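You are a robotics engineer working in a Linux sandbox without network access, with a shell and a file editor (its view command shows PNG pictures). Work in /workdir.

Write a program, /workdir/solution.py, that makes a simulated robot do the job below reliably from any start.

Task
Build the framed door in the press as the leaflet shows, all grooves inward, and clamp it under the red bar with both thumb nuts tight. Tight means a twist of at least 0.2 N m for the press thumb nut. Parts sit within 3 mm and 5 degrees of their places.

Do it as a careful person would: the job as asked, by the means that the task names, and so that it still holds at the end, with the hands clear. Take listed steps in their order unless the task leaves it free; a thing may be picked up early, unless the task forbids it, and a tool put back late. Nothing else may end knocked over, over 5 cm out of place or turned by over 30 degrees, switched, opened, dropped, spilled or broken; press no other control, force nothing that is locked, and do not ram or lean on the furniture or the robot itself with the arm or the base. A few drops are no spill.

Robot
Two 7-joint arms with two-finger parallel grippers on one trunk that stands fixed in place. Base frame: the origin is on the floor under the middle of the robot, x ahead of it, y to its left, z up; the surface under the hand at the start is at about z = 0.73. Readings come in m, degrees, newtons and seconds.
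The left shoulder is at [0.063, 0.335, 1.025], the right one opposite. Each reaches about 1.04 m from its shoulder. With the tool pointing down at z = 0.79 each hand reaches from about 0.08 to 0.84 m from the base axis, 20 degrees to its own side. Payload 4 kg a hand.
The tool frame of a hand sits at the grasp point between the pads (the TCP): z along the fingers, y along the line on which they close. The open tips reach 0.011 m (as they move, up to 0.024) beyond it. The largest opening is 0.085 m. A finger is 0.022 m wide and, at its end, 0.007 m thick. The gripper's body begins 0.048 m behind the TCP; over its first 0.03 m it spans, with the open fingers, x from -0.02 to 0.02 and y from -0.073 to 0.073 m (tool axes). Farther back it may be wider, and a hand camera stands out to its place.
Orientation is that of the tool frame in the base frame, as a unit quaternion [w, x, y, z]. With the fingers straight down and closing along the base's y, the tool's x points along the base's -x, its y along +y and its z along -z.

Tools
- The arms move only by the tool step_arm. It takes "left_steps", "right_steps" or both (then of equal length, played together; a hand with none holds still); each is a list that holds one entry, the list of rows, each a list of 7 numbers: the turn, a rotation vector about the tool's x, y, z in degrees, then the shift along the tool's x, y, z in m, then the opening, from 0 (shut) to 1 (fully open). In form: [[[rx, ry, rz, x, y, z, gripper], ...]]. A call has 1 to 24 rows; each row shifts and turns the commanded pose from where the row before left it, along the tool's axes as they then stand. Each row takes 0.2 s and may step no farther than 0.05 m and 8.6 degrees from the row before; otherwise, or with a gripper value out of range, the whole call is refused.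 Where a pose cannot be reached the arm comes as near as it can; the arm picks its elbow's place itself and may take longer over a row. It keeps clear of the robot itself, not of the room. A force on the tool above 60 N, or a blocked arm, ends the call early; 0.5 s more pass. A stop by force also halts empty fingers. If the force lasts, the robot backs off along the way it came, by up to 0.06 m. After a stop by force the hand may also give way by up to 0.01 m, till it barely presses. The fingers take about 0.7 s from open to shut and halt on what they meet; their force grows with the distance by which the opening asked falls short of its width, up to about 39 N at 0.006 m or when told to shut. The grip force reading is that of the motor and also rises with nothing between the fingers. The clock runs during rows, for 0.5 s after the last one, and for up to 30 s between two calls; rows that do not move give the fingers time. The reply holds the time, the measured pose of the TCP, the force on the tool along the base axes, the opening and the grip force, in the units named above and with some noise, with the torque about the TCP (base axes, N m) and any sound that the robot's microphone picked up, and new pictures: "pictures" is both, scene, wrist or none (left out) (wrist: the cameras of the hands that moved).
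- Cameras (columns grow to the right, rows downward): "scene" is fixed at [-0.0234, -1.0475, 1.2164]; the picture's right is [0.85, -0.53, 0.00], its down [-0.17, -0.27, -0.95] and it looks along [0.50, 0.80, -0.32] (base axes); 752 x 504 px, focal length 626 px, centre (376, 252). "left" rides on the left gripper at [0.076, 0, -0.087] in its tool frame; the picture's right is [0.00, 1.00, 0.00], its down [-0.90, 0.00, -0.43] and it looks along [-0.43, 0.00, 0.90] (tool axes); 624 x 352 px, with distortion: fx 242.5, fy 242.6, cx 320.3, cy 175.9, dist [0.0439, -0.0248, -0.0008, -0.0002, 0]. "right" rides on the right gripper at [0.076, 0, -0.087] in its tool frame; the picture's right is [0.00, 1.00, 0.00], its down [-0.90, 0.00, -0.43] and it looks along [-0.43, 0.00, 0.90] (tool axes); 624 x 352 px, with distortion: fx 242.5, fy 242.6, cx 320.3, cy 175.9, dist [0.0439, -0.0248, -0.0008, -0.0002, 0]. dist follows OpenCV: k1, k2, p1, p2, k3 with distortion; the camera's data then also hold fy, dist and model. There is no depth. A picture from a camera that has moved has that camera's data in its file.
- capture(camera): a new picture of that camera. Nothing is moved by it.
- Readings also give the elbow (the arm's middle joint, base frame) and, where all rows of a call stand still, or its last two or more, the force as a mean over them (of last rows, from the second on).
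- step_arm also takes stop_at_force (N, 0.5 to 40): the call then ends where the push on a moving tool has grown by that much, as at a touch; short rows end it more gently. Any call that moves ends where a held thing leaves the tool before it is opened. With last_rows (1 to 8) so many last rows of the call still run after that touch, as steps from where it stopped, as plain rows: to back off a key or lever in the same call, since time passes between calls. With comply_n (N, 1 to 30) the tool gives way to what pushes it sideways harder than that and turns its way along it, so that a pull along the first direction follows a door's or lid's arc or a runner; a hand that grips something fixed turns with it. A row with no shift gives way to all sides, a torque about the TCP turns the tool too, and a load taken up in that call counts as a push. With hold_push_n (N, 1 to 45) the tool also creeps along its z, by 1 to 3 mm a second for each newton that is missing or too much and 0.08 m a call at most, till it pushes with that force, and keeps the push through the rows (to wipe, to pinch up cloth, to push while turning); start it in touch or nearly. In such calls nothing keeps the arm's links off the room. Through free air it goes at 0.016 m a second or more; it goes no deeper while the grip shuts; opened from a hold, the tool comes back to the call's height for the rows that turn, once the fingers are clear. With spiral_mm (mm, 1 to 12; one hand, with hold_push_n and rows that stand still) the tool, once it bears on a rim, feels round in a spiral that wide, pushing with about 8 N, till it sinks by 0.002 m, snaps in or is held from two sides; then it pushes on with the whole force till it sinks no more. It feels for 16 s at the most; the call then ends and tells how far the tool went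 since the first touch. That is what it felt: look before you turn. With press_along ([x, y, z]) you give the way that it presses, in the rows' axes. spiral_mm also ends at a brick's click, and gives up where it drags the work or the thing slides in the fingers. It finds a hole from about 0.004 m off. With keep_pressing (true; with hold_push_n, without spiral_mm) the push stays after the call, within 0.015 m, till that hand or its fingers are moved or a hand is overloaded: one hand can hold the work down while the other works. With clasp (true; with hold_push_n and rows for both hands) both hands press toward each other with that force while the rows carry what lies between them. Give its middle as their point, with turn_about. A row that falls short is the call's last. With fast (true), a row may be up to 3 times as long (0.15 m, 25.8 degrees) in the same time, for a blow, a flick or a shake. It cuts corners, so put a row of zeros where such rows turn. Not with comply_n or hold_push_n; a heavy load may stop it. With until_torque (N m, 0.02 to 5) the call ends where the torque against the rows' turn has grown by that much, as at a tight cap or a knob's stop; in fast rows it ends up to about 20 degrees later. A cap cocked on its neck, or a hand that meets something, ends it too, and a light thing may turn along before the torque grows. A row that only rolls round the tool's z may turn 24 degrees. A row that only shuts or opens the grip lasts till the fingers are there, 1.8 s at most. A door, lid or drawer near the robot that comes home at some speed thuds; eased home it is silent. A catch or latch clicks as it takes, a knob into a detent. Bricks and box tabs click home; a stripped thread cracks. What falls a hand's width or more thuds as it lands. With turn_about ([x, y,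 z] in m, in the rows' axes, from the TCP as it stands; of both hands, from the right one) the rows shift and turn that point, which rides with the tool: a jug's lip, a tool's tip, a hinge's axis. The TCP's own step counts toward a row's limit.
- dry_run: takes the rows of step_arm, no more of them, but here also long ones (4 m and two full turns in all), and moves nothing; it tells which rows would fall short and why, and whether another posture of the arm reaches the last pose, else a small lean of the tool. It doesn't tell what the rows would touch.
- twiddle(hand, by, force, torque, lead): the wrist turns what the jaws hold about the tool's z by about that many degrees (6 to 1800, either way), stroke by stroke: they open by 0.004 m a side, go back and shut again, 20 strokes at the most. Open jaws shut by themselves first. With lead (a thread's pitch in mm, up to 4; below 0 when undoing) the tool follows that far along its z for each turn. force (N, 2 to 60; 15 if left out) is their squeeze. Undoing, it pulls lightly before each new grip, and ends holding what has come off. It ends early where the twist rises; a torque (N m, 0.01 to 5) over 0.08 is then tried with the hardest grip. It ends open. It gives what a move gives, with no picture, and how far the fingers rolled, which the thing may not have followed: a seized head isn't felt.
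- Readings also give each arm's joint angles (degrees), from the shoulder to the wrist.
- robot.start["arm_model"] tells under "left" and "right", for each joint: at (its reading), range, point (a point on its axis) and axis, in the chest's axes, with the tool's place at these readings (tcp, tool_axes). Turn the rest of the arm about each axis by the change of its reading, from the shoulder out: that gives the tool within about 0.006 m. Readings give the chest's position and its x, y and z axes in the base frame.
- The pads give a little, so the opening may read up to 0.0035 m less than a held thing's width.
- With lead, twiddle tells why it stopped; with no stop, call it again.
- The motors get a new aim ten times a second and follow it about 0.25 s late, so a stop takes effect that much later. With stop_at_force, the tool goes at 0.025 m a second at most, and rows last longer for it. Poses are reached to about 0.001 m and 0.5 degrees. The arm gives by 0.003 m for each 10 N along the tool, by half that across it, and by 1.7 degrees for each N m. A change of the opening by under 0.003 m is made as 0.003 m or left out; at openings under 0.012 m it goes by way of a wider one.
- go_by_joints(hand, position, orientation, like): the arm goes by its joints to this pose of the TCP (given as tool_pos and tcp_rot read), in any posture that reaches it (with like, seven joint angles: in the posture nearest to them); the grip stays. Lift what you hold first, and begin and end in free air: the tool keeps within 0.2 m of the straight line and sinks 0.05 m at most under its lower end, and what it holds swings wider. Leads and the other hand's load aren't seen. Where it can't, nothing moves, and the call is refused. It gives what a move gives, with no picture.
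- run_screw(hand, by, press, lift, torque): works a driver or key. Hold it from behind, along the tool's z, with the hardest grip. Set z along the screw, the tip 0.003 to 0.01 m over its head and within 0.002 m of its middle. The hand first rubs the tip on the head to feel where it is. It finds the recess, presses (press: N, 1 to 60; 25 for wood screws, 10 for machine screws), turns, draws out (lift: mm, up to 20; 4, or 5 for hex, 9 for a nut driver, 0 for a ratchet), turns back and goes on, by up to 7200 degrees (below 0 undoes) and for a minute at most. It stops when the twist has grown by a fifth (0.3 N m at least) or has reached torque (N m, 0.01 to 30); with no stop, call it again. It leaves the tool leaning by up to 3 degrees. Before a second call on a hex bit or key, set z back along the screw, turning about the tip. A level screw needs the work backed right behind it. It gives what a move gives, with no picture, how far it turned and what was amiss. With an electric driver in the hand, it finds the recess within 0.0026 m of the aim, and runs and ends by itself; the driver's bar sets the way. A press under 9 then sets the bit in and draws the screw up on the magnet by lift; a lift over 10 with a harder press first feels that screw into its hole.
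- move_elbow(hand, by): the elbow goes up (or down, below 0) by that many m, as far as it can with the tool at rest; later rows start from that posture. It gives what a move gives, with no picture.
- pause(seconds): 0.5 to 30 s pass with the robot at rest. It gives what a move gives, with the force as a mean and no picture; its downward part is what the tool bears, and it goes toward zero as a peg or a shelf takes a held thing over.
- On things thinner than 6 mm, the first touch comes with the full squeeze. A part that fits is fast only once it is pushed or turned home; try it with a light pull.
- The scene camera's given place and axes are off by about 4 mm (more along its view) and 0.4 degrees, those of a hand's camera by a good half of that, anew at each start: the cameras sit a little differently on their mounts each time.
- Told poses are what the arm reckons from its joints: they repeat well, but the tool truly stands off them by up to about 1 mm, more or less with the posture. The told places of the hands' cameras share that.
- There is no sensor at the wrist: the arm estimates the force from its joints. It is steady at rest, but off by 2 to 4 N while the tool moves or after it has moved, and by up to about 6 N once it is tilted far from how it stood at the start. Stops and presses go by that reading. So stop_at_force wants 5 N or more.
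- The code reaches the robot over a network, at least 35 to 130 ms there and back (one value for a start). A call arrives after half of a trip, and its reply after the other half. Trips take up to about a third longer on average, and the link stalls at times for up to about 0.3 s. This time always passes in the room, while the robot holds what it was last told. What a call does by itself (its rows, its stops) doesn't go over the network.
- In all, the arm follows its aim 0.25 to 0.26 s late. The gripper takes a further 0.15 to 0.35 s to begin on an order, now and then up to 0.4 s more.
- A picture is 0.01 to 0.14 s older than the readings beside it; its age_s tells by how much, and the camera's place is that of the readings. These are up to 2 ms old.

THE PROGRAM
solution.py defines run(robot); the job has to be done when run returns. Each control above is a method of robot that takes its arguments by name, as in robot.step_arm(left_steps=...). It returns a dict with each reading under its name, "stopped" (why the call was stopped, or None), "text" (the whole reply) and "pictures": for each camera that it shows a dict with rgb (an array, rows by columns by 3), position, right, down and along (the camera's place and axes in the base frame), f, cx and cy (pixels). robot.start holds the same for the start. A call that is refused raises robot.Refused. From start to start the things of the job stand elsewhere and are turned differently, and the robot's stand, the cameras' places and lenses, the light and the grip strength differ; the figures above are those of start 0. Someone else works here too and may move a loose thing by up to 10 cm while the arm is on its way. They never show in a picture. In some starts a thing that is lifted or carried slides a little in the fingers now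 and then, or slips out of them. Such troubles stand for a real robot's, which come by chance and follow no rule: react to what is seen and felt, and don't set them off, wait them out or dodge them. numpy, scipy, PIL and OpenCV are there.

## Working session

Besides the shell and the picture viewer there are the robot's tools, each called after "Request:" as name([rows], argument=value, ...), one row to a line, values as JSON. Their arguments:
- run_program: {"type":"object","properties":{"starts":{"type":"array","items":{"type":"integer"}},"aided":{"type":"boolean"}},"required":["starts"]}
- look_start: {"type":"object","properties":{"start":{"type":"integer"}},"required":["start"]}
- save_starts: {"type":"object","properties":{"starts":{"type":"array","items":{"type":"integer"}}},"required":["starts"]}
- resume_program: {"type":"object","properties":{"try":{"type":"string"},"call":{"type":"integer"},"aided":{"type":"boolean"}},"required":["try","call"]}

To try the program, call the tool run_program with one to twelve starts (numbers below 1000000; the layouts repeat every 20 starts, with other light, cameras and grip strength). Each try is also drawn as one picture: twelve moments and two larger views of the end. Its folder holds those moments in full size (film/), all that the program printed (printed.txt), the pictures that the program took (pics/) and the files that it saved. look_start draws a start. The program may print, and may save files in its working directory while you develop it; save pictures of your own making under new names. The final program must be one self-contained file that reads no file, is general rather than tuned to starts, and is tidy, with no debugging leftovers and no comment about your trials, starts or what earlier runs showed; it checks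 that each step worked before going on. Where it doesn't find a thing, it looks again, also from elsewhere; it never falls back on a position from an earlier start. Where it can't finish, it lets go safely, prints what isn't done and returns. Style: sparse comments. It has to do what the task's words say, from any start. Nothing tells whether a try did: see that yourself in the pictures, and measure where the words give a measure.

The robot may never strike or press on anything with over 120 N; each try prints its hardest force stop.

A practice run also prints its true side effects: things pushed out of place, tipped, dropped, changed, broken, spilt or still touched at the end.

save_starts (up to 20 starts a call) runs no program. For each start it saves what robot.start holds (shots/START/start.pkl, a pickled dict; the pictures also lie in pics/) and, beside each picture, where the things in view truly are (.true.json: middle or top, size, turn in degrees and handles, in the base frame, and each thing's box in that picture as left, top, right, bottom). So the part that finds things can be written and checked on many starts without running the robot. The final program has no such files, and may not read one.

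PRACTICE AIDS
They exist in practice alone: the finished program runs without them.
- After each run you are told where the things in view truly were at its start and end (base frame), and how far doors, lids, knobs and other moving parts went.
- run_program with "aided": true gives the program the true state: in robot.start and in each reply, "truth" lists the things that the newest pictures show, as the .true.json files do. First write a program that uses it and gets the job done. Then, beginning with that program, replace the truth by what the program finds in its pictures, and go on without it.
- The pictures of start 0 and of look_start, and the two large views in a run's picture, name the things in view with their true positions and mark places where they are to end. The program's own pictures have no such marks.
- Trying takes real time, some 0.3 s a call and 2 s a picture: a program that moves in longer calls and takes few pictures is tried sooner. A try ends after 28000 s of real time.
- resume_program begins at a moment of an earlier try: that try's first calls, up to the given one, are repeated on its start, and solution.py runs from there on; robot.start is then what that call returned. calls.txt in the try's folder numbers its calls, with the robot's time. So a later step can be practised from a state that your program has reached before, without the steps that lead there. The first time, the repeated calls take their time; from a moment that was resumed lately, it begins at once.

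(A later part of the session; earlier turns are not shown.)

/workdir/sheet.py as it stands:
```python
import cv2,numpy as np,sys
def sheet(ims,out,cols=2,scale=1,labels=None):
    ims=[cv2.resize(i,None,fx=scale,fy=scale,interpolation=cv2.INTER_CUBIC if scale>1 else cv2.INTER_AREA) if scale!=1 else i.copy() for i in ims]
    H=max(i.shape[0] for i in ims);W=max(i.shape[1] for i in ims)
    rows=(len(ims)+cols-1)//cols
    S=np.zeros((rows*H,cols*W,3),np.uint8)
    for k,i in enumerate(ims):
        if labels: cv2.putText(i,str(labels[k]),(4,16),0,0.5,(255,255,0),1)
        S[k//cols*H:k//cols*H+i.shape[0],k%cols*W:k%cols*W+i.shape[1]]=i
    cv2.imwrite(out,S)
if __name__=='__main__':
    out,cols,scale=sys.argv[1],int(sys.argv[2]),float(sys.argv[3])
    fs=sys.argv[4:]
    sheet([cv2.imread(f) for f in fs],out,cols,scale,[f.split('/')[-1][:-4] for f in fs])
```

```bash
cd /workdir && cat src/j_hands.py src/k_job.py xlog.py
```

```text
# ---------------------------------------------------------------- measuring with both cameras

CAMERA_LEEWAY = [0.0006] * 3 + [0.1] * 3


def lattice(pose, tail, across, along, pitches):
    """Shifts along x and z (from, to) and turns about y, and the poses that they give between pose and tail."""
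    xs, zs = (np.arange(a, b + 1e-6, 0.0014) for a, b in (across, along))
    offsets = np.array([(x, 0, z, 0, p, 0) for x in xs for z in zs for p in pitches])
    twists = np.tile(np.eye(4), (len(offsets), 1, 1))
    twists[:, :3, :3], twists[:, :3, 3] = Rotation.from_rotvec(offsets[:, 3:], degrees=True).as_matrix(), offsets[:, :3]
    return offsets, pose @ twists @ tail


class Sighting:
    """A fresh picture from each hand, in which a part is measured against the press and the work in it."""

    def __init__(self, bench, arm, thing):
        self.bench, self.thing, self.arms = bench, thing, (arm, bench.other(arm))
        self.views = [a.view or a.look() for a in self.arms]
        for a, view in zip(self.arms, self.views):
            view.screens, a.view = bench.other(a).body(), None

    def fit(self, head, tail, start, leeway):
        marks = [t for t in self.bench.things if t.fixed and t.name != "stand"]

        def sights(x):
            tools = [view.tool @ twist(d) for view, d in zip(self.views, (x[6:12], x[12:]))]
            cameras = [tool @ MOUNT @ arm.camera_error for tool, arm in zip(tools, self.arms)]
            things = [(self.thing.shape, head(tools[0]) @ twist(start + x[:6]) @ tail)] + [(t.shape, t.pose) for t in marks]
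            return [(view, camera, *thing) for thing in things for view, camera in zip(self.views, cameras)]

        fit = adjust(sights, [*leeway, *CAMERA_LEEWAY, *CAMERA_LEEWAY], (6, 4, 3, 2), self.bench.solids(self.thing, *marks))
        for view, view.pose, _, fit.pose in sights(fit.values)[:2]:
            pass
        fit.share, fit.error = fit.matched[:2].sum() / max(fit.seen[:2].sum(), 30), twist(fit.values[6:12])
        return fit

    def locate(self, head, tail, leeway, across, along):
        """Fits the part at head(tool) @ offset @ tail; unless it clearly is about there, a wide range of offsets is searched."""
        fit, shape, others = self.fit(head, tail, np.zeros(6), leeway), self.thing.shape, self.bench.solids(self.thing)
        if fit.share < 0.87:
            anchor = head(self.views[0].tool @ fit.error)
            offsets, poses = lattice(anchor, tail, across, along, np.linspace(-12, 12, 2 * int(np.linalg.norm(shape.hi) * 140) + 5))
            far = np.linalg.norm(offsets * (1, 1, 1, 0, 0.0005, 0), axis=1)
            start = offsets[np.argmax(pose_scores(self.views, shape, poses, anchor @ tail, others) - PRIOR * far)]
            other = self.fit(head, tail, start, leeway)
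            near, wide = pose_scores(self.views, shape, [fit.pose, other.pose], anchor @ tail, others)
            say('   wide', mm(start), round(fit.share, 2), round(other.share, 2), round(near, 3), round(wide, 3))
            if wide > near + EDGE:
                return other
        return fit


PRIOR, EDGE = 2.0, 0.02


# ---------------------------------------------------------------- taking and carrying

class Changed(Trouble):
    """Something is not where it was last seen."""


def squared(grip):
    """The grip once the pads have centred the part and turned its faces parallel to theirs."""
    across = grip[:3, np.argmax(np.abs(grip[1, :3]))]
    twisting = np.degrees(np.cross(across, EY * np.sign(across[1])))
    return frame(twist([0, 0, 0, *twisting])[:3, :3] @ grip[:3, :3], grip[:3, 3] * (1, 0, 1))


def apart(shape, a, b):
    """The farthest that a corner of the shape moves from pose a to pose b."""
    points = corners([np.array([shape.lo, shape.hi])])
    return np.linalg.norm(place(a, points) - place(b, points), axis=1).max()


def end_heights(shape, pose, goal):
    """How high each end of a part's foot stands over its place."""
    ends = [(u, 0, shape.lo[2]) for u in (shape.lo[0], shape.hi[0])]
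    return (place(pose, ends) - place(goal, ends))[:, 2]


def foot_marks(shape, pose):
    """Points just in front of where the part's two ends go in."""
    foot = [(u, 0, shape.lo[2] + z) for u in (shape.lo[0], shape.hi[0]) for z in (0.012, 0, -0.01)]
    return place(pose, foot) - EX * (shape.hi[1] + 0.006)


class Hand:
    """One arm at work on one part, with the other hand's camera looking on."""

    def __init__(self, bench, move):
        self.bench, self.arm, self.thing, self.grip = bench, move.arm, move.thing, move.grip
        self.shape, self.width, self.goal = self.thing.shape, move.width, move.goal
        self.helper = bench.other(self.arm)
        self.origin = self.thing.pose = move.start
        self.error, self.entry = np.eye(4), 0.0

    def stance_for(self, pose):
        return self.arm.unwound(stance_of(pose @ inv(self.grip)))

    def tool_for(self, pose, rise=0.0):
        """What the arm must read for the part to be at pose, raised by rise."""
        return moved(pose, rise * EZ) @ inv(self.grip) @ inv(self.error)

    def part(self):
        return self.arm.tool @ self.error @ self.grip

    def heights(self):
        return end_heights(self.shape, self.part(), self.goal)

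    def line(self, tool, step, **options):
        """Straight to a tool pose. Returns whether a touch ended the move."""
        stopped = self.arm.line(tool, step, **options)
        if "other arm" in (stopped or "") and self.bench.park(self.helper, True):
            stopped = self.arm.line(tool, step, **options)
        if stopped and "as much as was asked" not in stopped and not reached(self.arm.tool, tool):
            self.arm.shunned.append(self.arm.stance)
            raise Trouble("the %s hand was stopped: %s" % (self.arm.name, stopped))
        return "as much as was asked" in (stopped or "")

    def take(self, wary=True):
        arm, bench, thing = self.arm, self.bench, self.thing
        depth, rise = HOLDS[thing.name][0][0], HOLDS[thing.name][2]
        bench.park(self.helper)
        arm.opening = self.width + SPARE
        bench.go(arm, raised(self.stance_for(thing.pose), rise + 0.015), look=True)
        pose, fit = refine([arm.view], self.shape, thing.pose, bench.solids(thing), (0.002, 0.002, 0.0003, 0.01, 0.01, 2), (6, 4, 3, 2))
        note("hover", self, [arm.view], fit, pose=pose)
        shifted = thing if fit.share < (0.5 if wary else 0.25) else wary and bench.shifted(arm.view)
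        if shifted:
            raise Changed("the %s has moved" % shifted.name)
        self.origin = thing.pose = pose
        self.line(self.tool_for(pose, depth + 0.006), 0.02)
        if self.line(self.tool_for(pose), 0.006, stop_at_force=10):
            arm.shunned.append(arm.stance)
            raise Changed("the fingers met something at the %s" % thing.name)
        self.grip = squared(inv(arm.tool) @ pose)
        arm.set_gap(0.0)
        note("shut", self)
        if abs(arm.gap - self.width + 0.001) > 0.003:
            arm.set_gap(self.width + SPARE)
            raise Changed("the fingers missed the %s" % thing.name)
        arm.load = self
        self.line(self.tool_for(pose, rise), 0.008)

    def measure(self):
        """Finds how the part sits in the fingers and how far the hand is off its reading. Returns the correction."""
        pads, before = shift(z=0.012), self.part()
        sighting = Sighting(self.bench, self.arm, self.thing)
        fit = sighting.locate(lambda tool: tool @ pads, inv(pads) @ self.grip, [0.002, 0.0004, 0.002, 0.15, 2.0, 0.15],
                              (-0.0098, 0.0098), (-0.0098, 0.0154))
        if fit.share > 0.4:
            self.error, self.grip = fit.error, inv(sighting.views[0].tool @ fit.error) @ fit.pose
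        note("measure", self, sighting.views, fit, held=self.part())
        return apart(self.shape, before, self.part())

    def bring(self, entry):
        """Carries the part to just over the point where it enters."""
        self.bench.go(self.arm, self.arm.over(self.stance_for(self.goal), entry + 0.012))
        self.line(self.tool_for(self.goal, entry + 0.008), 0.006)
        self.thing.pose, self.entry = self.part(), entry
        self.bench.watch(self.helper, foot_marks(self.shape, self.part()), [self.thing],
                         np.linspace(-entry - 0.008, max(0.05 - entry, 0), 4))

    def align(self, entry):
        for _ in range(3):
            if self.measure() < 0.005:
                break
            self.line(self.tool_for(self.goal, entry + 0.008), 0.004)
        self.line(self.tool_for(self.goal, entry + 0.003), 0.004)

    def lower(self, pose, rise, force=10, step=0.003):
        touched = self.line(self.tool_for(pose, rise), step, stop_at_force=force, touching=True)
        note("lower", self, goal=pose)
        return touched

    def rolled(self, across, rise, roll):
        """The part's pose with its foot shifted from its place, and leaning."""
        foot = self.goal @ shift(z=self.shape.lo[2])
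        return foot @ shift(0, across, rise) @ turn(EX, roll) @ inv(foot) @ self.goal

    def sweep_in(self, entry, side):
        """Sets the leaning panel's lower edge on the rails and draws it across till it drops into their grooves."""
        for across, rise, roll in ((0.0012, 0.003, 7), (0.0012, -0.0025, 7), (-0.003, -0.003, 7), (0, -0.007, 0)):
            self.line(self.tool_for(self.rolled(side * across, entry + rise, side * roll)), 0.002, touching=True)
            note("sweep", self, goal=self.goal)
        self.measure()

    def rock(self):
        """Works a part that has caught on an edge from side to side, pressing lightly."""
        high = self.heights().mean()
        for across, roll in ((0.002, 0), (-0.002, 0), (0.001, 1.5), (-0.001, -1.5), (0.003, 0), (-0.003, 0), (0, 0)):
            self.line(self.tool_for(self.rolled(across, high - 0.005, roll)), 0.0015, touching=True)
            note("rock", self, goal=self.goal)
            if self.heights().mean() < high - 0.003:
                break
        self.lower(self.goal, -0.003)

    def insert(self, step):
        """Lowers the part into its place, anew from above as long as an end of it fails to enter."""
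        for attempt, (along, across) in enumerate(((0, 0), (0, 0), (0, 0.0012), (0, -0.0012), (0.0012, 0), (-0.0012, 0))):
            self.align(step.entry)
            aim = self.goal @ shift(along, across)
            if step.name == "panel":
                self.sweep_in(step.entry, (-1) ** attempt)
            touched = self.heights().max() > step.entry + 0.006 or self.lower(aim, step.let_go, step=step.pace)
            if step.push and self.heights().mean() > 0.001:
                self.arm.push(self.tool_for(self.goal)[2, 3], step.push)
                note("seat", self, goal=self.goal)
            if touched or step.let_go > 0:
                self.measure()
            if self.heights().max() < step.entry - step.bite:
                for _ in range(2):
                    if step.ledge and 0.002 < self.heights().mean() < step.ledge + 0.003:
                        self.rock()
                return
            self.line(moved(self.arm.aim, (step.entry + 0.008 - self.heights().min()) * EZ), 0.004)
        self.arm.shunned.append(self.arm.stance)
        raise Trouble("the %s does not go in" % step.label)

    def release(self):
        arm = self.arm
        arm.load, self.thing.pose = None, self.part()
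        arm.set_gap(self.width + RELEASE, touching=True)
        arm.line(moved(arm.aim, (HOLDS[self.thing.name][0][0] + 0.025) * EZ), 0.008)

    def set_down(self, pose):
        """Leaves the part on the bench or in its holder."""
        self.bench.go(self.arm, self.arm.over(self.stance_for(pose), HOLDS[self.thing.name][2]))
        self.lower(pose, -0.003, 6)
        self.release()
        self.thing.pose = pose

    def put_back(self):
        if self.entry:
            self.arm.line(moved(self.arm.aim, max(self.entry + 0.012 - self.heights().min(), 0) * EZ), 0.004)
        self.bench.park(self.helper, True)
        self.set_down(self.origin)


def reached(tool, aim):
    return np.linalg.norm(untwist(inv(tool) @ aim) * (1, 1, 1, 0.003, 0.003, 0.003)) < 0.004


# ---------------------------------------------------------------- the job

PITCH, TORQUE, SEATED = 0.00125, 0.4, 0.0013


def can_carry(bench, move, rise):
    """Whether there is a free way from the lifted part to over its goal."""
    arm, name = move.arm, move.thing.name
    start, goal = (arm.unwound(stance_of(pose @ inv(move.grip))) for pose in (move.start, move.goal))
    space = bench.space(arm, move.width, move.thing, move.grip, rises=())
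    return space.route(raised(start, HOLDS[name][2]), arm.over(goal, rise)) is not None


def choose(bench, step, wary):
    """The best way to bring a part home; where no hand can do that at once, the part is first set down elsewhere."""
    goal, things = bench.press.pose @ step.home, bench.loose(step.name)
    if not things:
        raise Changed("no %s is to be seen" % step.name)
    for _ in range(2):
        for move in itertools.islice(direct_moves(bench, things, goal, step.entry, step.leans), 12):
            if can_carry(bench, move, step.entry + 0.012):
                return move
        for move in detours(bench, things, goal, step.entry, step.leans):
            if can_carry(bench, move, HOLDS[step.name][2]):
                say('== detour', step.label, move.arm.name, move.goal[:2, 3].round(2))
                hand = Hand(bench, move)
                hand.take(wary)
                hand.set_down(move.goal)
                break
    raise Trouble("no hand can bring the %s" % step.label)


def inspect(bench, arm, step, thing, goal):
    """Looks at a part that was let go in the press, and returns how high its ends stand over their places."""
    helper = bench.other(arm)
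    if np.linalg.norm(helper.tool[:3, 3] - goal[:3, 3]) > 0.4:
        bench.watch(helper, foot_marks(thing.shape, moved(goal, min(step.entry, 0.02) * EZ)), [thing])
    sighting = Sighting(bench, arm, thing)
    high = max(thing.pose[2, 3] - goal[2, 3], 0) * (step.let_go < 0)
    fit = sighting.locate(lambda tool: moved(goal, high * EZ), np.eye(4), [0.001, 0.001, 0.003, 1, 2, 1],
                          (-0.0028, 0.0028), (-high, min(step.entry, 0.04) - high))
    looked("checked", bench, arm, thing, sighting.views, fit, goal)
    off = untwist(inv(goal) @ fit.pose)
    if fit.share < 0.4 or np.hypot(*off[:2]) > 0.004 + 0.2 * abs(off[2]):
        raise Changed("the %s is not in its place" % step.label)
    thing.pose = fit.pose
    return end_heights(thing.shape, fit.pose, goal)


def press_down(bench, thing, goal, heights):
    """Presses on the thing with shut fingers, toward its higher end. Returns the arm."""
    shape = thing.shape
    tipped = np.clip((heights[1] - heights[0]) / 0.004, -1, 1) * (shape.hi[0] > 0.05)
    high = heights.mean() + abs(tipped * (heights[1] - heights[0])) * 0.4
    point = place(goal, (tipped * min(0.8 * shape.hi[0], MORTISE_U), 0, shape.hi[2]))
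    arm, tool = pressing_pose(bench, thing, point, high + 0.02)
    if np.linalg.norm(arm.tool[:3, 3] - point) > 0.15:
        bench.park(bench.other(arm))
    arm.opening = 0.0
    bench.go(arm, raised(arm.unwound(stance_of(tool)), high + 0.02))
    arm.line(moved(tool, (high + 0.003) * EZ), 0.005)
    arm.push(tool[2, 3], 54)
    left = max(arm.tool[2, 3] - tool[2, 3], 0)
    say('pressed', arm.name, mm([high, arm.tool[2, 3] - tool[2, 3]]))
    thing.pose = moved(goal, left * EZ)
    arm.line(moved(tool, (left + 0.03) * EZ), 0.008)
    return arm


def settle(bench, arm, step, thing, goal):
    """Presses a part that was let go till it is seen to be home."""
    heights = inspect(bench, arm, step, thing, goal)
    for _ in range(4):
        if heights.max() < SEATED:
            break
        arm = press_down(bench, thing, goal, heights)
        heights, before = inspect(bench, arm, step, thing, goal), heights
        if before.max() - 0.0006 < heights.max() < 0.0025:
            break
    if heights.max() > 0.0025:
        raise Trouble("the %s stays %.0f mm too high" % (step.label, heights.max() * 1000))


def tighten(bench, arm, goal):
    """Turns the nut that stands between the fingers till it is tight, and draws the hand away."""
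    bench.park(bench.other(arm))
    for _ in range(8):
        rolled, tight = arm.twiddle(1800, TORQUE, PITCH)
        say('twiddle', rolled, tight, arm.stopped, mm([arm.tool[2, 3] - goal[2, 3]]))
        arm.opening = 2 * NUT.hi[0] + SPARE
        arm.line(nut_grip(arm, goal, 0.04 if tight else 0.003), 0.008)
        if tight:
            return
    raise Trouble("the nut turns without getting tight")


def nut_grip(arm, goal, rise):
    """The tool pose, rolled as the hand now is, that takes the nut at goal."""
    height = NUT.hi[2] - HOLDS["nut"][0][0] + tip_reach(2 * NUT.hi[0]) + rise
    return downward(goal[:3, 3] + height * EZ, arm.stance[3])


def retighten(bench, thing):
    """Takes hold of a nut on its stud and tightens it. Returns the arm."""
    goal = thing.pose
    stations = [(Station(bench, arm, thing, 0.04, SPARE),) * 2 for arm in bench.arms]
    for move in best_first(all_moves(stations, thing, goal, goal, [0])):
        arm = move.arm
        bench.park(bench.other(arm))
        arm.opening = move.width + SPARE
        bench.go(arm, raised(arm.unwound(stance_of(move.start @ inv(move.grip))), 0.04))
        if arm.line(nut_grip(arm, goal, 0.001), 0.006, stop_at_force=10):
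            raise Trouble("the fingers met something at the nut")
        tighten(bench, arm, goal)
        return arm
    raise Trouble("no hand reaches the nut")


def fit_part(bench, step, wary):
    goal = bench.press.pose @ step.home
    inside = [t for t in bench.loose(step.name) if np.linalg.norm((t.pose - goal)[:2, 3]) < 0.005]
    if inside:
        thing = inside[0]
        goal = min(likenesses(thing.shape, goal), key=lambda pose: apart(thing.shape, pose, thing.pose))
        arm = retighten(bench, thing) if step.name == "nut" else bench.arms[int(goal[1, 3] < 0)]
        if step.name != "nut":
            bench.watch(arm, foot_marks(thing.shape, thing.pose), [thing])
    else:
        move = choose(bench, step, wary)
        hand, arm, thing, goal = Hand(bench, move), move.arm, move.thing, move.goal
        say('==', step.label, arm.name, hand.stance_for(goal)[3:].round())
        hand.take(wary)
        hand.bring(step.entry)
        hand.insert(step)
        if step.name == "nut":
            thing.pose, arm.load = hand.part(), None
            tighten(bench, arm, goal)
            thing.pose = goal
        else:
            hand.release()
    if step.name != "nut":
        settle(bench, arm, step, thing, goal)
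    elif inspect(bench, arm, step, thing, goal).mean() > 0.0025:
        raise Trouble("the %s is tight but not down on the bar" % step.label)
    thing.pose, thing.fixed = goal, True


def clear_hands(bench):
    """Puts back what a hand holds and takes both hands out to their sides."""
    for arm in bench.arms:
        hand = arm.load
        try:
            if hand:
                hand.put_back()
        except Trouble as trouble:
            print(trouble)
            if arm.load:
                hand.lower(moved(hand.part(), -0.3 * EZ), 0, 6)
                hand.release()
    for arm in sorted(bench.arms, key=lambda a: a.tool[2, 3]):
        bench.park(arm)


def persist(bench, action, tries):
    """Runs action(wary); after a trouble the hands are cleared, the bench is looked over and it is run again."""
    wary = True
    for attempt in range(tries):
        try:
            if attempt:
                clear_hands(bench)
                bench.survey()
            return action(wary)
        except Trouble as trouble:
            print(trouble)
            say('TROUBLE', len(LOG) - 1, trouble)
            wary = not isinstance(trouble, Changed)
    raise Trouble("it was tried %d times" % tries)


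def run(robot):
    bench, left = Bench(robot), [step.label for step in STEPS] + ["last tightening"]
    try:
        bench.find_press()
        bench.survey()
        for step in STEPS:
            checkpoint(STEPS.index(step), bench)
            persist(bench, lambda wary: fit_part(bench, step, wary), 2)
            left.pop(0)
        first_nut = min((t for t in bench.things if t.name == "nut"), key=lambda t: t.pose[1, 3])
        persist(bench, lambda wary: retighten(bench, first_nut), 3)
        left.pop(0)
    except Trouble as trouble:
        print("Giving up: %s." % trouble)
    try:
        clear_hands(bench)
    except Trouble as trouble:
        print("The hands are not clear: %s." % trouble)
    print("Not done: %s." % ", ".join(left) if left else "The door is built and clamped.")
import pickle, time
OUT=open('notes.txt','w')
def say(*a): print(*a,file=OUT,flush=True)
SIGHTS=[]; LOG=[]
def pack(r):
    r=dict(r); r.pop('text',None) if 'truth' in r else None
    if 'pictures' in r: r['pictures']={k:{**p,'rgb':cv2.imencode('.png',np.asarray(p['rgb'],np.uint8))[1].tobytes()} for k,p in r['pictures'].items()}
    return r
class Logged:
    def __init__(s,robot): s.r=robot; s.start=robot.start; s.Refused=robot.Refused; LOG.append(('start',{},pack(robot.start)))
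    def __getattr__(s,name):
        def call(**k):
            r=getattr(s.r,name)(**k); LOG.append((name,k,pack(r))); return r
        return call
def mm(v): return np.round(np.array(v)*((1e3,1e3,1e3,1,1,1)*4)[:len(v)],1).tolist()
def note(tag,h,views=(),fit=None,pose=None,goal=None,held=None):
    a=h.arm; s=f"{len(LOG)-1} {tag} {h.thing.name} {a.name[0]}"
    if pose is not None: s+=f" d{mm(untwist(inv(h.thing.pose)@pose))}"
    if fit is not None: s+=" "+" ".join(f"{m}/{n}" for m,n in list(zip(fit.matched,fit.seen))[:2])+(f" v{mm(fit.values[:6])}" if pose is None else '')
    if goal is not None: s+=f" off{mm(untwist(inv(goal)@h.part()))}"
    if fit is None: s+=f" gap{a.gap*1e3:.1f} F{a.force.round(0).tolist()} {(a.stopped or '')[11:17]}"
    say(s.replace(', ',' ').replace('-0.0','0').replace('0.0','0'))
    for k,v in enumerate(views):
        SIGHTS.append(dict(tag=tag,call=len(LOG)-1,k=k,name=h.thing.name,grip=h.grip,pose=pose if held is None else held,
          index=h.bench.things.index(h.thing) if h.thing in h.bench.things else -1,screens=[(sh.boxes,p) for sh,p in v.screens],
          png=cv2.imencode('.png',v.rgb.astype(np.uint8))[1].tobytes(),clear=cv2.imencode('.png',v.clear)[1].tobytes(),
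          view={k:x for k,x in v.__dict__.items() if k not in('rgb','tones','clear','screens')},things=[(t.name,t.pose,t.fixed) for t in h.bench.things]))
TRACE=True
def trace(a,start,sunk,home):
    if TRACE: say('    ',mm([*(a.tool[:2,3]-start[:2]),a.tool[2,3]-home]),mm(sunk),a.force.round().astype(int).tolist(),a.stopped or '')
_run=run
def run(robot):
    try: _run(Logged(robot))
    except Exception:
        import traceback; say(''.join(l for l in traceback.format_exc().splitlines(1) if '^^' not in l and '~~' not in l)); print('FAILED')
    finally:
        pickle.dump(LOG,open('log.pkl','wb')); pickle.dump(SIGHTS,open('sights.pkl','wb'))
class Pk(pickle.Pickler):
    def persistent_id(s,o):
        if isinstance(o,Logged): return 'robot'
        if isinstance(o,View): return 'none'
        if isinstance(o,(type,Shape)):
            for k,v in globals().items():
                if v is o and not k.startswith('_'): return k
def checkpoint(tag,*objs):
    Pk(open(f'cp_{tag}.pkl','wb')).dump((len(LOG)-1+BASE[0],objs)); say('cp',tag,'call',len(LOG)-1+BASE[0])
BASE=[0]
def restore(robot,path):
    class U(pickle.Unpickler):
        def persistent_load(s,k): return robot if k=='robot' else None if k=='none' else globals()[k]
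    BASE[0],objs=U(open(path,'rb')).load(); return objs
class _H: pass
def looked(tag,bench,arm,thing,views,fit,goal):
    h=_H(); h.arm=arm; h.thing=thing; h.bench=bench; h.grip=np.eye(4)
    fit.values[:6]=untwist(inv(goal)@fit.pose); note(tag,h,views,fit,held=fit.pose)
SURV=[0]
def surveyed(bench,views,missing):
    say(len(LOG)-1,'survey missing',missing); SURV[0]+=1
    if missing or SURV[0]>1:
        pickle.dump(([(cv2.imencode('.png',v.rgb.astype(np.uint8))[1].tobytes(),cv2.imencode('.png',v.clear)[1].tobytes(),{k:x for k,x in v.__dict__.items() if k not in('rgb','tones','clear','screens')}) for v in views],
           [(t.name,t.pose,t.fixed) for t in bench.things]),open(f'survey_{len(LOG)-1}.pkl','wb'))
```

```bash
cd /workdir && cat dev.py nt.sh lg.py sv.py par.sh; ls runs | tail -12; ls runs/020* | head -40
```

```text
import glob,pickle,sys,os,json,time
for _f in sorted(glob.glob('/workdir/src/*.py')): exec(compile(open(_f).read(),_f,'exec'))
from sheet import sheet
np.set_printoptions(precision=4,suppress=True,linewidth=170)
def logviews(run):
    out=[]
    for h,c,l in pickle.load(open(glob.glob(f'runs/{run:03d}_*')[0]+'/log.pkl','rb')):
        v=View(h,c['pictures'][h],l.get(h+'_finger_gap')); v.reading=l; out.append(v)
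    return out
def draw(view,things,k=2,box=None,camera=None,others=(),mask=True):
    im=np.clip(view.rgb,0,255).astype(np.uint8)[...,::-1].copy()
    if mask:
        e=cv2.morphologyEx(view.clear,cv2.MORPH_GRADIENT,np.ones((2,2),np.uint8))>0; im[e]=(255,0,255)
    im=cv2.resize(im,None,fx=k,fy=k,interpolation=cv2.INTER_CUBIC); allp=[]
    for s,p in things:
        i,px,n,w=visible(view,view.pose if camera is None else camera,s,p,[t for t in list(things)+list(others) if t[1] is not p])
        o,st=edge_offsets(view,px,n,1.5); allp+=list(px)
        for q,oo,ss in zip(px,o,st):
            cv2.circle(im,tuple(np.round(((q+.5)*k-.5)*16).astype(int)),10,(0,255,0) if abs(oo)<.8 and ss>4 else (0,0,255),-1,cv2.LINE_AA,4)
    if box=='auto' and allp:
        a=np.array(allp); box=[*(np.maximum(a.min(0)-10,0)).astype(int),*(a.max(0)+10).astype(int)]
    if box is not None and box!='auto': im=im[box[1]*k:box[3]*k,box[0]*k:box[2]*k]
    return im
def tourviews(path):
    out=[]
    for name,rgb,d in pickle.load(open(path,'rb')):
        v=View.__new__(View); v.__dict__.update(d); v.rgb=rgb.astype(np.float32); v.tones={}; v.screens=[]; out.append(v)
    return out
def truth(layout):
    out={}
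    for f in glob.glob(f'shots/{layout%20}/pics/*.true.json')+glob.glob(f'shots/{layout%20}/*.true.json'):
        j=json.load(open(f))
        for t in (j if isinstance(j,list) else j.get('things',j.get('truth'))): out[t['name']]=t
    return out
def runs(n): return sorted(glob.glob(f'runs/{n:03d}_*'))
class FakeArm:
    def __init__(s,name): s.name=name; s.offset=np.zeros(3); s.camera_error=np.eye(4)
def calviews(d):
    vs=tourviews(d+'/views.pkl'); p,cams=pickle.load(open(d+'/cal.pkl','rb'))
    for v,c in zip(vs,cams): v.pose=c
    return vs,p
def truths(d,name):
    tr=pickle.load(open(d+'/truth.pkl','rb'))
    return [t for t in tr if t['name']==name and abs(t['centre'][1])<.7 or t['name']==name=='press thumb nut']
class NoRobot:
    Refused=Exception
    def __init__(s,layout): s.start=pickle.load(open(f'/workdir/shots/{layout%20}/start.pkl','rb'))
def truebench(layout):
    b=Bench(NoRobot(layout)); pp=pickle.load(open('/workdir/press.pkl','rb'))[layout%20]
    b.press=Thing('press',PRESS,level(*pp[:2,3],.748,90)); b.things=[b.press]; seen={}
    for f in glob.glob(f'/workdir/shots/{layout%20}/pics/*.true.json'):
        j=json.load(open(f))
        for t in (j if isinstance(j,list) else j.get('things',j.get('truth'))): seen[t['name'],tuple(t['centre'])]=t
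    for d in glob.glob('/workdir/runs/006_start*'):
        if int(d.split('start')[1])%20==layout%20:
            for t in pickle.load(open(d+'/truth.pkl','rb')): seen[t['name'],tuple(t['centre'])]=t
    N={'door stile':'lower stile','door rail':'rail','clamp bar':'bar','press thumb nut':'nut','centre panel':'panel','rail holder':'holder','loose tenon':'tenon','leaflet':'leaflet'}
    for t in seen.values():
        n=N.get(t['name'])
        if not n or t['centre'][1]>pp[1,3]+.62: continue
        if n=='lower stile' and t['tilt']>90: n='upper stile'
        p=level(*t['centre'],t['yaw'])
        if n=='leaflet': p=p@shift(0,-.068,-.145)
        if any(q.name==n and np.linalg.norm(q.pose[:3,3]-p[:3,3])<.01 for q in b.things): continue
        b.things.append(Thing(n,KIT[n][0],p))
        if n=='panel': b.things.append(Thing('stand',STAND,level(*p[:2,3],.742,t['yaw'])))
    if not b.loose('leaflet'): b.things.append(Thing('leaflet',LEAFLET,level(pp[0,3]+.07,pp[1,3]+.39,.73,-90)))
    if not b.loose('holder'):
        T=b.loose('tenon'); c=np.mean([t.pose[:3,3] for t in T],0); b.things.append(Thing('holder',HOLDER,level(*c[:2],.739,-90+wrap(yaw_of(T[0].pose)+90,180))@shift(0,.024,0)))
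    return b

class End(Exception): pass
class Replay:
    """gives back the recorded replies, whatever is asked"""
    Refused=type('Refused',(Exception,),{})
    def __init__(s,d,stop=1e9):
        s.log=pickle.load(open(d+'/log.pkl','rb')); s.i=0; s.stop=stop; s.d=d; s.start=s.load(s.log[0][2])
    def load(s,r):
        for p in r.get('pictures',{}).values():
            if isinstance(p.get('rgb'),bytes): p['rgb']=cv2.imdecode(np.frombuffer(p['rgb'],np.uint8),1)
        return r
    def __getattr__(s,name):
        def call(**k):
            s.i+=1
            if s.i>=len(s.log) or s.i>s.stop: raise End()
            n,a,r=s.log[s.i]
            if n!=name: raise End(f'{s.i} {n} {name}')
            return s.load(r)
        return call
def sights(d):
    out=[]
    for r in pickle.load(open(d+'/sights.pkl','rb')):
        v=View.__new__(View); v.__dict__.update(r['view']); v.rgb=cv2.imdecode(np.frombuffer(r['png'],np.uint8),1).astype(np.float32); v.tones={}; v.screens=[(SC(b),p) for b,p in r['screens']]
        v.clear=cv2.imdecode(np.frombuffer(r['clear'],np.uint8),0)
        r['view']=v; r['things']=[(n,SH(n),p,f) for n,p,f in r['things']]; out.append(r)
    return out
def SH(n): return {'press':PRESS,'stand':STAND}.get(n) or KIT[n][0]
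def SC(b):
    s=Shape(); s.boxes=b; return s
def loadcp(path):
    class U(pickle.Unpickler):
        def persistent_load(s,k): return None if k in('robot','none') else globals()[k]
        def find_class(s,m,n): return globals()[n] if n in('Bench','Arm','Thing','Hand','Shape') else super().find_class(m,n)
    return U(open(path,'rb')).load()[1]
def mm(v): return np.round(np.array(v)*((1e3,1e3,1e3,1,1,1)*4)[:len(v)],1).tolist()
def say(*a): pass
def sightings(d,tags=('measure','checked')):
    """(record, Sighting) for every stored pair of pictures"""
    S=sights(d); arms={a.name:a for a in loadcp(d+'/cp_0.pkl')[0].arms}
    for a,b in zip(S,S[1:]):
        if a['tag'] not in tags or a['k'] or b['call']!=a['call']: continue
        be=Bench.__new__(Bench); be.things=[]
        for n,s,p,f in a['things']:
            t=Thing.__new__(Thing); t.name,t.shape,t.pose,t.fixed=n,s,p,f; be.things.append(t)
        s=Sighting.__new__(Sighting); s.bench=be; s.thing=be.things[a['index']]; s.views=[a['view'],b['view']]; s.arms=[arms[v.name] for v in s.views]
        yield a,s
grep -v '^     \[\|^cp\|shut' runs/$(printf %03d $1)_start$2/notes.txt | cut -c1-${W:-150}
exec(open('dev.py').read())
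d=glob.glob(f'runs/{int(sys.argv[1]):03d}_*'+(sys.argv[4] if len(sys.argv)>4 else ''))[0]; log=pickle.load(open(d+'/log.pkl','rb'))
for i in range(int(sys.argv[2]),min(int(sys.argv[3])+1,len(log))):
    n,k,r=log[i]; h=k.get('hand') or ('left' if 'left_steps' in k else 'right'); rows=np.array(k[h+'_steps'][0]) if h+'_steps' in k else np.zeros((1,7))
    if n=='dry_run': print(i,n,r); continue
    w,x,y,z=r[h+'_tcp_rot']; st=stance_of(frame(Rotation.from_quat([x,y,z,w]).as_matrix(),r[h+'_tool_pos']))
    print(i,n,h[0],len(rows),'sum',(rows[:,3:6].sum(0)*1e3).round(1),rows[:,:3].sum(0).round(1),{a:b for a,b in k.items() if 'steps' not in a and a not in('pictures','hand')},'t',r['clock'],(st[:3]*1e3).round(1),st[3:].round(2),r[h+'_wrist_force'],r[h+'_moment'],r[h+'_finger_gap'],r['stopped'] or '',{a:b for a,b in r.items() if not a.startswith(('left','right','chest','pictures','truth','clock','stopped','text'))} or '')
exec(open('dev.py').read())
# sv.py run[_start] scale cols box|-|auto calls[a|b][r]...
a=sys.argv[1].split('_'); d=glob.glob(f'runs/{int(a[0]):03d}_*'+(a[1] if len(a)>1 else ''))[0]; k=int(sys.argv[2]); ims=[]
S=sights(d)
for c in sys.argv[5:]:
    raw='r' in c
    for s in S:
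        if s['call']!=int(c.rstrip('abr')) or ('a' in c and s['k']) or ('b' in c and not s['k']): continue
        v=s['view']; T=[(sh,s['pose'] if i==s['index'] else p) for i,(n,sh,p,f) in enumerate(s['things']) if i==s['index'] or (f and n!='stand')]
        if sys.argv[4]=='-': box=None
        elif sys.argv[4][0]=='z':
            w=int(sys.argv[4][1:]); sh=SH(s['name']); c0=v.project(place(s['pose'],(0,0,sh.lo[2]*.7))); c0=np.clip(c0,(w,w*.75),(624-w,352-w*.75)); box=[int(c0[0]-w),int(c0[1]-w*.75),int(c0[0]+w),int(c0[1]+w*.75)]
        else: box=[int(x) for x in sys.argv[4].split(',')]
        ims.append(draw(v,[] if raw else T,k,box,mask=not raw))
sheet(ims,'v/a.png',int(sys.argv[3]),1)
export OPENBLAS_NUM_THREADS=1
timeout 560 python $1 0 > o1.txt 2>&1 &
timeout 560 python $1 1 > o2.txt 2>&1
wait; cat o1.txt o2.txt
015_start23
016_start22
016_start23
016_start24
017_start22
017_start24
018_start22
019_start0
020_start40
020_start41
020_start43
020_start44
runs/020_start40:
calls.txt
cp_0.pkl
cp_1.pkl
cp_10.pkl
cp_11.pkl
cp_2.pkl
cp_3.pkl
cp_4.pkl
cp_5.pkl
cp_6.pkl
cp_7.pkl
cp_8.pkl
cp_9.pkl
film
film.png
log.pkl
notes.txt
pics
printed.txt
sights.pkl
solution.py
survey_437.pkl

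runs/020_start41:
calls.txt
cp_0.pkl
cp_1.pkl
cp_2.pkl
cp_3.pkl
cp_4.pkl
cp_5.pkl
cp_6.pkl
cp_7.pkl
cp_8.pkl
cp_9.pkl
film
film.png
log.pkl
notes.txt
```

View /workdir/start0/pics/000_scene.png

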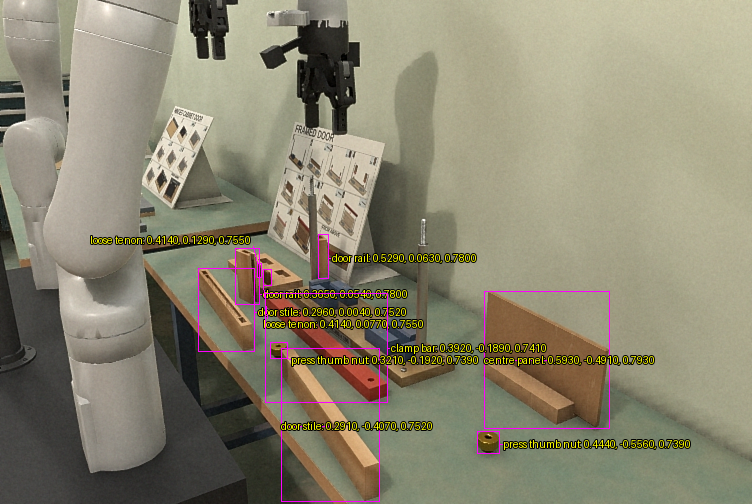

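```bash
cd /workdir && bash nt.sh 20 40; cat runs/020_start40/printed.txt
```

```text
28 survey missing []
== lower stile right [90.  3.]
30 hover lower stile r d[0.2 -0.2 0.1 0 0 0] 185/185
43 measure lower stile r 65/66 225/236 v[0.1 -0.2 0.5 0 0 0]
45 lower lower stile r off[-0.2 0.3 16.9 0.3 0 0] gap18.0 F[-1.0 0 -1.0] 
47 measure lower stile r 65/65 215/222 v[0 0 0 0 0 0]
51 checked lower stile r 185/185 268/274 v[0.1 -0.2 0.4 -0.1 -0.1 0]
== lower right tenon right [90. 11.]
56 hover tenon r d[0 0.1 0 0 0 1.2] 81/105
68 measure tenon r 44/52 88/101 v[0.2 -0.5 0.2 0 0.3 0]
70 lower tenon r off[-0.5 0.2 12.2 -0.1 0.2 -0.1] gap8.0 F[1.0 0 0] row 7 
75 seat tenon r off[-0.4 0 9.6 -0.2 0.2 -0.1] gap8.0 F[3.0 2.0 2.0] 
77 measure tenon r 14/23 46/52 v[0.2 -0.4 -0.4 0 0.1 0]
81 checked tenon r 96/107 82/106 v[-0.3 0.1 9.6 1.1 -0.2 0.6]
pressed right [9.6, 0.0]
94 checked tenon r 77/97 83/88 v[-0.6 0.5 -0.1 -0.4 -0.7 0]
== lower left tenon right [-90.  11.]
99 hover tenon r d[0.1 -0.1 -0.1 0 0 1.3] 77/105
111 measure tenon r 51/57 78/101 v[-0.4 0 0.5 0 0.3 0]
113 lower tenon r off[0.2 0.7 13.6 0 -0.3 -0.3] gap8.0 F[0 2.0 -1.0] row 6 
118 seat tenon r off[0 0.4 10 0 0 -0.3] gap8.0 F[-1.0 1.0 -1.0] 
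120 measure tenon r 36/39 44/58 v[-0.1 0 -0.2 0 0.1 0]
124 checked tenon r 99/107 93/106 v[0 0.5 9.5 -0.2 -0.4 -0.2]
pressed right [9.5, 0.3]
137 checked tenon r 80/97 82/89 v[0.2 0.6 0.1 -0.4 0.4 -0.8]
== right rail right [90. 11.]
141 hover rail r d[-0.1 0.3 -0.1 0 0 -0.2] 208/209
154 measure rail r 142/146 162/179 v[0.1 -0.2 -0.2 -0.1 -0.1 0]
156 lower rail r off[-0.7 -0.3 0.6 0.1 0.2 -0.1] gap18.0 F[0 1.0 7.0] 
160 checked rail r 206/209 221/252 v[-0.7 0.5 0.3 -0.1 0.1 -0.2]
== detour left rail left [0.32 0.05]
164 hover rail l d[-0.3 -0.1 -0.2 0 0 -0.2] 170/174
172 lower rail l off[-0.5 -0.4 0.7 0.2 0.1 0.2] gap44.9 F[0 1.0 1.0] row 16
== left rail left [270.  11.]
176 hover rail l d[-0.5 0.3 0.2 0 0 -0.5] 209/209
188 measure rail l 153/156 104/110 v[-0.1 -0.2 0 -0.2 -0.2 0.1]
190 lower rail l off[0.3 0.3 0.5 -0.2 0 -0.1] gap18.0 F[-1.0 1.0 6.0] 
194 checked rail l 206/209 165/174 v[0.3 0.1 0.1 0 0.1 -0.2]
== panel right [-90.   3.]
199 hover panel r d[-1.2 0.5 0 0 0 0.5] 49/68
   wide [1.4, 0.0, 1.4, 0.0, 0.0, 0.0] 0.76 0.77
212 measure panel r 31/32 108/152 v[0.9 -0.1 0.5 0.2 0.5 -0.1]
214 sweep panel r off[-0.1 -6.8 110.1 6.9 0.1 -0.2] gap6.0 F[2.0 1.0 -1.0] 
215 sweep panel r off[0.4 -6.4 105.2 6.8 0 -0.2] gap6.0 F[2.0 2.0 -2.0] 
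216 sweep panel r off[0.2 -10.6 104.5 6.8 0 -0.2] gap6.0 F[2.0 1.0 -1.0] 
217 sweep panel r off[-0.3 -0.3 100.9 0.1 0.1 -0.3] gap6.0 F[0 2.0 -1.0] 
219 measure panel r 30/32 119/144 v[0.4 0 -0.9 0.2 0.1 0]
221 lower panel r off[0.8 -0.4 -0.5 0.1 -0.3 0] gap6.0 F[2.0 2.0 6.0] 
225 checked panel r 51/66 49/54 v[-0.2 -0.6 0.6 0.6 -0.9 -0.4]
pressed right [1.7, 0.4]
234 checked panel r 29/38 68/79 v[-0.3 -0.4 -0.4 0.3 -0.3 -0.1]
== upper right tenon right [90.  3.]
239 hover tenon r d[-0.1 -0.3 0 0 0 2.3] 93/105
251 measure tenon r 40/41 81/105 v[-0.4 0 1.8 0 1.2 0]
253 lower tenon r off[0.4 1.0 11.5 0.4 -0.2 0.3] gap8.0 F[0 2.0 2.0] row 7 
257 seat tenon r off[0.3 0.8 8.6 0.5 -0.2 0.3] gap8.0 F[2.0 1.0 3.0] 
259 measure tenon r 27/32 42/54 v[0.6 0 -0.6 0 -0.9 0]
263 checked tenon r 100/107 98/104 v[-0.5 -0.8 10 0.5 -1.0 0.3]
pressed right [10.0, -0.4]
277 checked tenon r 75/97 74/86 v[-0.1 -0.9 0 1.5 0.4 0.1]
== upper left tenon left [270.   3.]
284 hover tenon l d[-0.2 0.5 0 0 0 1.3] 89/105
296 measure tenon l 34/38 74/92 v[1.5 -0.2 1.5 -0.1 -2.4 0]
298 lower tenon l off[-0.4 0.9 9.7 0.6 -0.3 0.2] gap8.0 F[0 0 0] row 9 
304 seat tenon l off[0.1 0.5 7.1 0.1 -0.2 0.1] gap8.0 F[1.0 0 2.0] 
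   wide [-4.2, 0.0, 0.0, 0.0, 12.0, 0.0] 0.7 0.73
306 measure tenon l 13/19 33/47 v[0 0 -2.3 0 -0.1 0]
310 checked tenon l 104/107 81/114 v[-0.4 -0.1 9.3 -0.6 -2.5 0.3]
pressed left [9.3, -0.5]
324 checked tenon l 74/97 85/98 v[0.3 -0.4 -0.1 0.6 -1.2 0.3]
== upper stile left [450.  19.]
329 hover upper stile l d[-0.6 0.6 -0.1 0 0 0] 77/77
340 measure upper stile l 41/42 161/166 v[0.8 -0.2 0.2 -0.1 -0.1 0]
342 lower upper stile l off[-0.4 -0.3 0.1 0.2 0 -0.1] gap18.0 F[0 0 3.0] 
346 checked upper stile l 77/77 178/183 v[-0.3 0.5 0.5 -0.6 0.1 -0.3]
== red bar right [90.  3.]
352 hover bar r d[0 -0.1 -0.1 0 0 0] 87/88
364 measure bar r 34/36 231/239 v[0.7 -0.2 -0.3 -0.1 -0.1 0]
366 lower bar r off[-0.9 -0.4 0.2 0.1 -0.2 0] gap29.9 F[-1.0 2.0 4.0] 
370 checked bar r 66/66 230/240 v[-0.8 0 0.5 0.6 -0.1 0.2]
== right nut right [90. -0.]
374 hover nut r d[-0.4 -0.2 0.2 0 0 0] 86/99
   wide [0.0, 0.0, -1.4, 0.0, -12.0, 0.0] 0.61 0.57
385 measure nut r 34/55 35/58 v[0.2 0 -0.1 0 -0.6 0]
387 lower nut r off[-0.4 0.6 8.2 -0.1 0 0.1] gap25.2 F[0 2.0 3.0] row 7 
   wide [0.0, 0.0, 0.0, 0.0, -3.0, 0.0] 0.72 0.68
389 measure nut r 39/55 42/58 v[-0.1 -0.1 0.3 0 -0.7 0]
twiddle 1030.0 False None [25.4]
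twiddle 720.0 False None [19.4]
twiddle 656.0 False None [22.0]
twiddle 1.0 True the twist at the wrist rose to the torque asked for [22.6]
   wide [0.0, 0.0, -0.0, 0.0, 0.0, 0.0] 0.78 0.78
404 checked nut r 83/99 74/101 v[-0.2 0.5 0.1 -0.1 0.3 0]
== left nut right [90. -0.]
   way right [  0.44  -0.56   0.8  140.     0.  ] row 6, 7 (row 6: joint 1, 7 at its end (1 is at the shoulder); short by 0.039 m and 22.0 degrees; an
   way right [  0.44  -0.56   0.8  140.     0.  ] row 6, 7, 8 (row 6: joint 1, 7 at its end (1 is at the shoulder); short by 0.023 m and 15.0 degrees;
TROUBLE 409 no free way for the right hand
   way right [  0.37  -0.36   1.08 180.     0.  ] row 3 (row 3: joint 1, 7 at its end (1 is at the shoulder); short by 0.04 m and 22.0 degrees; anothe
   way right [  0.37  -0.36   1.08 180.     0.  ] row 3 (row 3: joint 1, 7 at its end (1 is at the shoulder); short by 0.04 m and 22.0 degrees; anothe
   way right [  0.46  -0.57   1.1  155.     0.  ] row 2 (row 2: joint 1, 7 at its end (1 is at the shoulder); short by 0.056 m and 30.0 degrees; anoth
   way right [  0.46  -0.57   1.1  155.     0.  ] row 2 (row 2: joint 1, 7 at its end (1 is at the shoulder); short by 0.056 m and 30.0 degrees; anoth
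437 survey missing []
== left nut right [90. -0.]
442 hover nut r d[-0.1 0 0.2 0 0 0] 88/99
   wide [0.0, 0.0, -1.4, 0.0, -6.0, 0.0] 0.65 0.68
455 measure nut r 36/55 38/58 v[0.6 -0.2 -1.7 0 -0.9 0]
457 lower nut r off[-0.3 0.3 9.3 0 -0.1 -0.1] gap25.7 F[1.0 1.0 2.0] row 7 
   wide [-1.4, 0.0, 1.4, 0.0, -9.0, 0.0] 0.65 0.65
459 measure nut r 38/55 37/60 v[0 -0.2 0.7 0 -0.9 0]
twiddle 970.0 False None [25.9]
twiddle 900.0 False None [19.4]
twiddle 296.0 True the twist at the wrist rose to the torque asked for [22.7]
   wide [0.0, 0.0, -0.0, 0.0, 0.0, 0.0] 0.78 0.78
473 checked nut r 77/99 79/101 v[-0.1 0.6 -0.2 0.3 0.3 0]
twiddle 291.0 True the twist at the wrist rose to the torque asked for [21.5]
no free way for the right hand
The door is built and clamped.
```

```bash
cd /workdir && bash nt.sh 20 43 | tail -42; echo; bash nt.sh 20 44 | tail -22; python lg.py 20 0 400 44 | grep -v dry_run | grep -B4 -A1 "left the tool" | cut -c1-260
```

```text
== upper left tenon left [450.  11.]
230 hover tenon l d[-0.8 0.6 0.1 0 0 2.1] 77/103
   wide [0.0, 0.0, 9.8, 0.0, 2.4, 0.0] 0.71 0.78
241 measure tenon l 3/6 81/102 v[0.1 0 -0.8 0 -1.0 0]
   wide [-1.4, 0.0, -8.4, 0.0, 0.0, 0.0] 0.68 0.77
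244 measure tenon l 9/16 80/100 v[0.2 0.1 -0.1 0 -1.1 0]
   wide [1.4, 0.0, 11.2, 0.0, 2.4, 0.0] 0.66 0.7
247 measure tenon l 0/5 71/102 v[-0.8 -0.2 2.4 0 2.3 0]
249 lower tenon l off[0.2 -0.8 8.8 -0.4 0.1 0.1] gap7.9 F[-2.0 0 2.0] row 8 
254 seat tenon l off[0 -0.6 5.9 -0.3 0.2 0.3] gap7.9 F[1.0 -1.0 4.0] 
   wide [5.6, 0.0, -9.8, 0.0, -12.0, 0.0] 0.63 0.84
256 measure tenon l 0/0 54/64 v[0.2 0 -0.9 0 -0.4 0]
   wide [-4.2, 0.0, 1.4, 0.0, 9.6, 0.0] 0.7 0.72
259 measure tenon l 0/2 52/72 v[-0.2 0 0 0 0.1 0]
261 lower tenon l off[0.1 -1.1 16.6 -0.3 -0.2 0.1] gap7.9 F[-1.0 0 2.0] row 6 
265 seat tenon l off[0.8 0 16.2 -0.1 -0.2 0.2] gap7.9 F[0 -1.0 1.0] 
267 measure tenon l 3/12 65/72 v[-1.3 0 -0.8 0 0 0]
270 measure tenon l 16/25 60/70 v[0.2 0.1 -0.1 0 -0.4 0]
272 lower tenon l off[-0.3 -1.8 17.1 0.1 0.1 0.2] gap7.9 F[-1.0 0 2.0] row 5 
277 seat tenon l off[-0.1 -0.2 16.9 0 0 0.1] gap7.9 F[0 0 2.0] 
279 measure tenon l 4/8 60/67 v[0.1 0.2 -0.1 0 -1.0 0]
   wide [2.8, 0.0, 0.0, 0.0, -4.8, 0.0] 0.77 0.8
282 measure tenon l 16/25 54/66 v[0.7 -0.3 -1.3 0 -1.3 0]
284 lower tenon l off[0.1 0.5 18.0 -0.1 0.1 0] gap7.9 F[1.0 -1.0 2.0] row 5 
288 seat tenon l off[0.3 -0.1 17.8 -0.1 0.1 0] gap7.9 F[1.0 -1.0 1.0] 
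290 measure tenon l 18/24 56/64 v[-0.5 -0.2 0.5 0 -1.0 0]
293 measure tenon l 19/23 54/60 v[0.5 0.1 -0.9 0 -0.6 0]
295 lower tenon l off[-0.8 -0.2 18.0 -0.1 0.2 0] gap7.9 F[0 0 1.0] row 5 
300 seat tenon l off[0.1 0 17.0 -0.2 0.3 0] gap7.9 F[1.0 0 1.0] 
302 measure tenon l 16/22 51/56 v[0.3 -0.2 -0.6 0 -1.7 0]
   wide [4.2, 0.0, 1.4, 0.0, -9.6, 0.0] 0.76 0.76
305 measure tenon l 11/24 51/58 v[0.2 0 -0.3 0 -0.5 0]
307 lower tenon l off[1.4 -0.6 17.8 0 0.1 -0.3] gap7.9 F[-1.0 -1.0 2.0] row 5 
311 seat tenon l off[0.3 -0.2 17.6 -0.2 0.1 -0.4] gap7.9 F[0 -1.0 1.0] 
   wide [4.2, 0.0, 1.4, 0.0, -12.0, 0.0] 0.76 0.7
313 measure tenon l 17/23 40/52 v[0.3 0.1 0.2 0 0 0]
TROUBLE 314 the upper left tenon does not go in
320 lower tenon l off[-3.1 -5.9 299.6 0.1 0.2 -0.2] gap7.9 F[0 -1.0 2.0] row 3 
350 survey missing []
== upper left tenon left [270.   3.]
353 hover tenon l d[-2.4 0 0 0 0 -0.9] 52/103
TROUBLE 355 the fingers met something at the tenon

186 sweep panel r off[0.5 -5.1 107.0 7.0 0.5 -0.1] gap6.1 F[2.0 2.0 3.0] 
187 sweep panel r off[0 -9.4 103.9 7.1 0.2 -0.1] gap6.1 F[-1.0 0 -1.0] 
188 sweep panel r off[0.6 0.8 101.1 0.1 0.3 -0.3] gap6.1 F[2.0 0 -2.0] 
   wide [0.0, 0.0, 0.0, 0.0, 0.0, 0.0] 0.78 0.78
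190 measure panel r 26/30 109/143 v[0.2 -0.1 0.1 0 0 0]
192 lower panel r off[-0.7 0.3 0.1 0 0 0] gap6.1 F[0 -1.0 8.0] 
   wide [0.0, 0.0, -0.1, 0.0, 0.6, 0.0] 0.77 0.77
196 checked panel r 49/68 64/78 v[-1.0 -0.5 -1.4 -0.1 -0.7 0.6]
== upper right tenon right [90. 27.]
200 hover tenon r d[0.5 0.8 0 0 0 -0.8] 84/105
212 measure tenon r 36/45 88/99 v[-0.4 0 0 0 0.3 0]
214 lower tenon r off[0.4 0.3 11.7 0 -0.3 -0.2] gap8.2 F[2.0 1.0 2.0] row 8 
224 seat tenon r off[0.6 0.1 -0.9 0.2 -0.3 -0.2] gap8.2 F[1.0 -2.0 4.0] 
226 measure tenon r 11/14 24/28 v[0 0.2 -0.5 0 -0.7 0]
230 checked tenon r 83/95 79/86 v[0.2 -0.1 -0.4 0.5 -1.0 -0.5]
== upper left tenon left [270.   3.]
235 hover tenon l d[-0.2 0.5 0 0 0 1.0] 87/105
TROUBLE 241 the tenon slipped out of the fingers
269 survey missing ['tenon']
296 survey missing ['tenon']
323 survey missing ['tenon']
TROUBLE 323 no tenon is to be seen
236 step_arm l 2 sum [ 1.4  0.1 28.6] [-0.1 -0.1 -0.9] {} t 452.3 [563.1 333.9 804.2] [90.97  3.08] [1.5, 0.9, -0.7] [0.07, 0.45, 0.1] 0.0187  
237 step_arm l 4 sum [ 1.   0.2 20.9] [-0.  0. -0.] {'stop_at_force': 10} t 453.7 [564.1 333.5 783. ] [90.97  3.08] [1.4, 1.3, 0.9] [-0.12, 0.23, 0.18] 0.0187  
238 step_arm l 1 sum [0. 0. 0.] [0. 0. 0.] {} t 454.9 [564.1 333.6 783.2] [90.97  3.08] [1.4, 1.3, 1.1] [-0.12, 0.24, 0.18] 0.0082  
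239 step_arm l 5 sum [ -1.9  -0.1 -34.6] [-0.1 -0.1 -0. ] {} t 456.5 [564.5 333.6 818.6] [90.97  3.16] [0.9, 0.5, -1.3] [0.08, 0.15, -0.09] 0.0082  
241 step_arm l 24 sum [ -32.8  127.6 -126.9] [  2.    4.8 163.5] {} t 460.4 [562.5 236.2 885.3] [6.77 0.46] [1.8, 1.1, 0.4] [-0.3, 0.36, 0.11] 0.0 stopped in row 14 (left hand): the held thing left the tool; the commanded pose is now the measured one 
243 step_arm l 16 sum [-297.1  -88.  -262.9] [ 0.4  0.5 96.8] {} t 464.4 [ 359.6  520.7 1149. ] [-89.67  -0.33] [0.5, 0.9, -1.1] [-0.01, 0.06, 0.04] 0.0  
```

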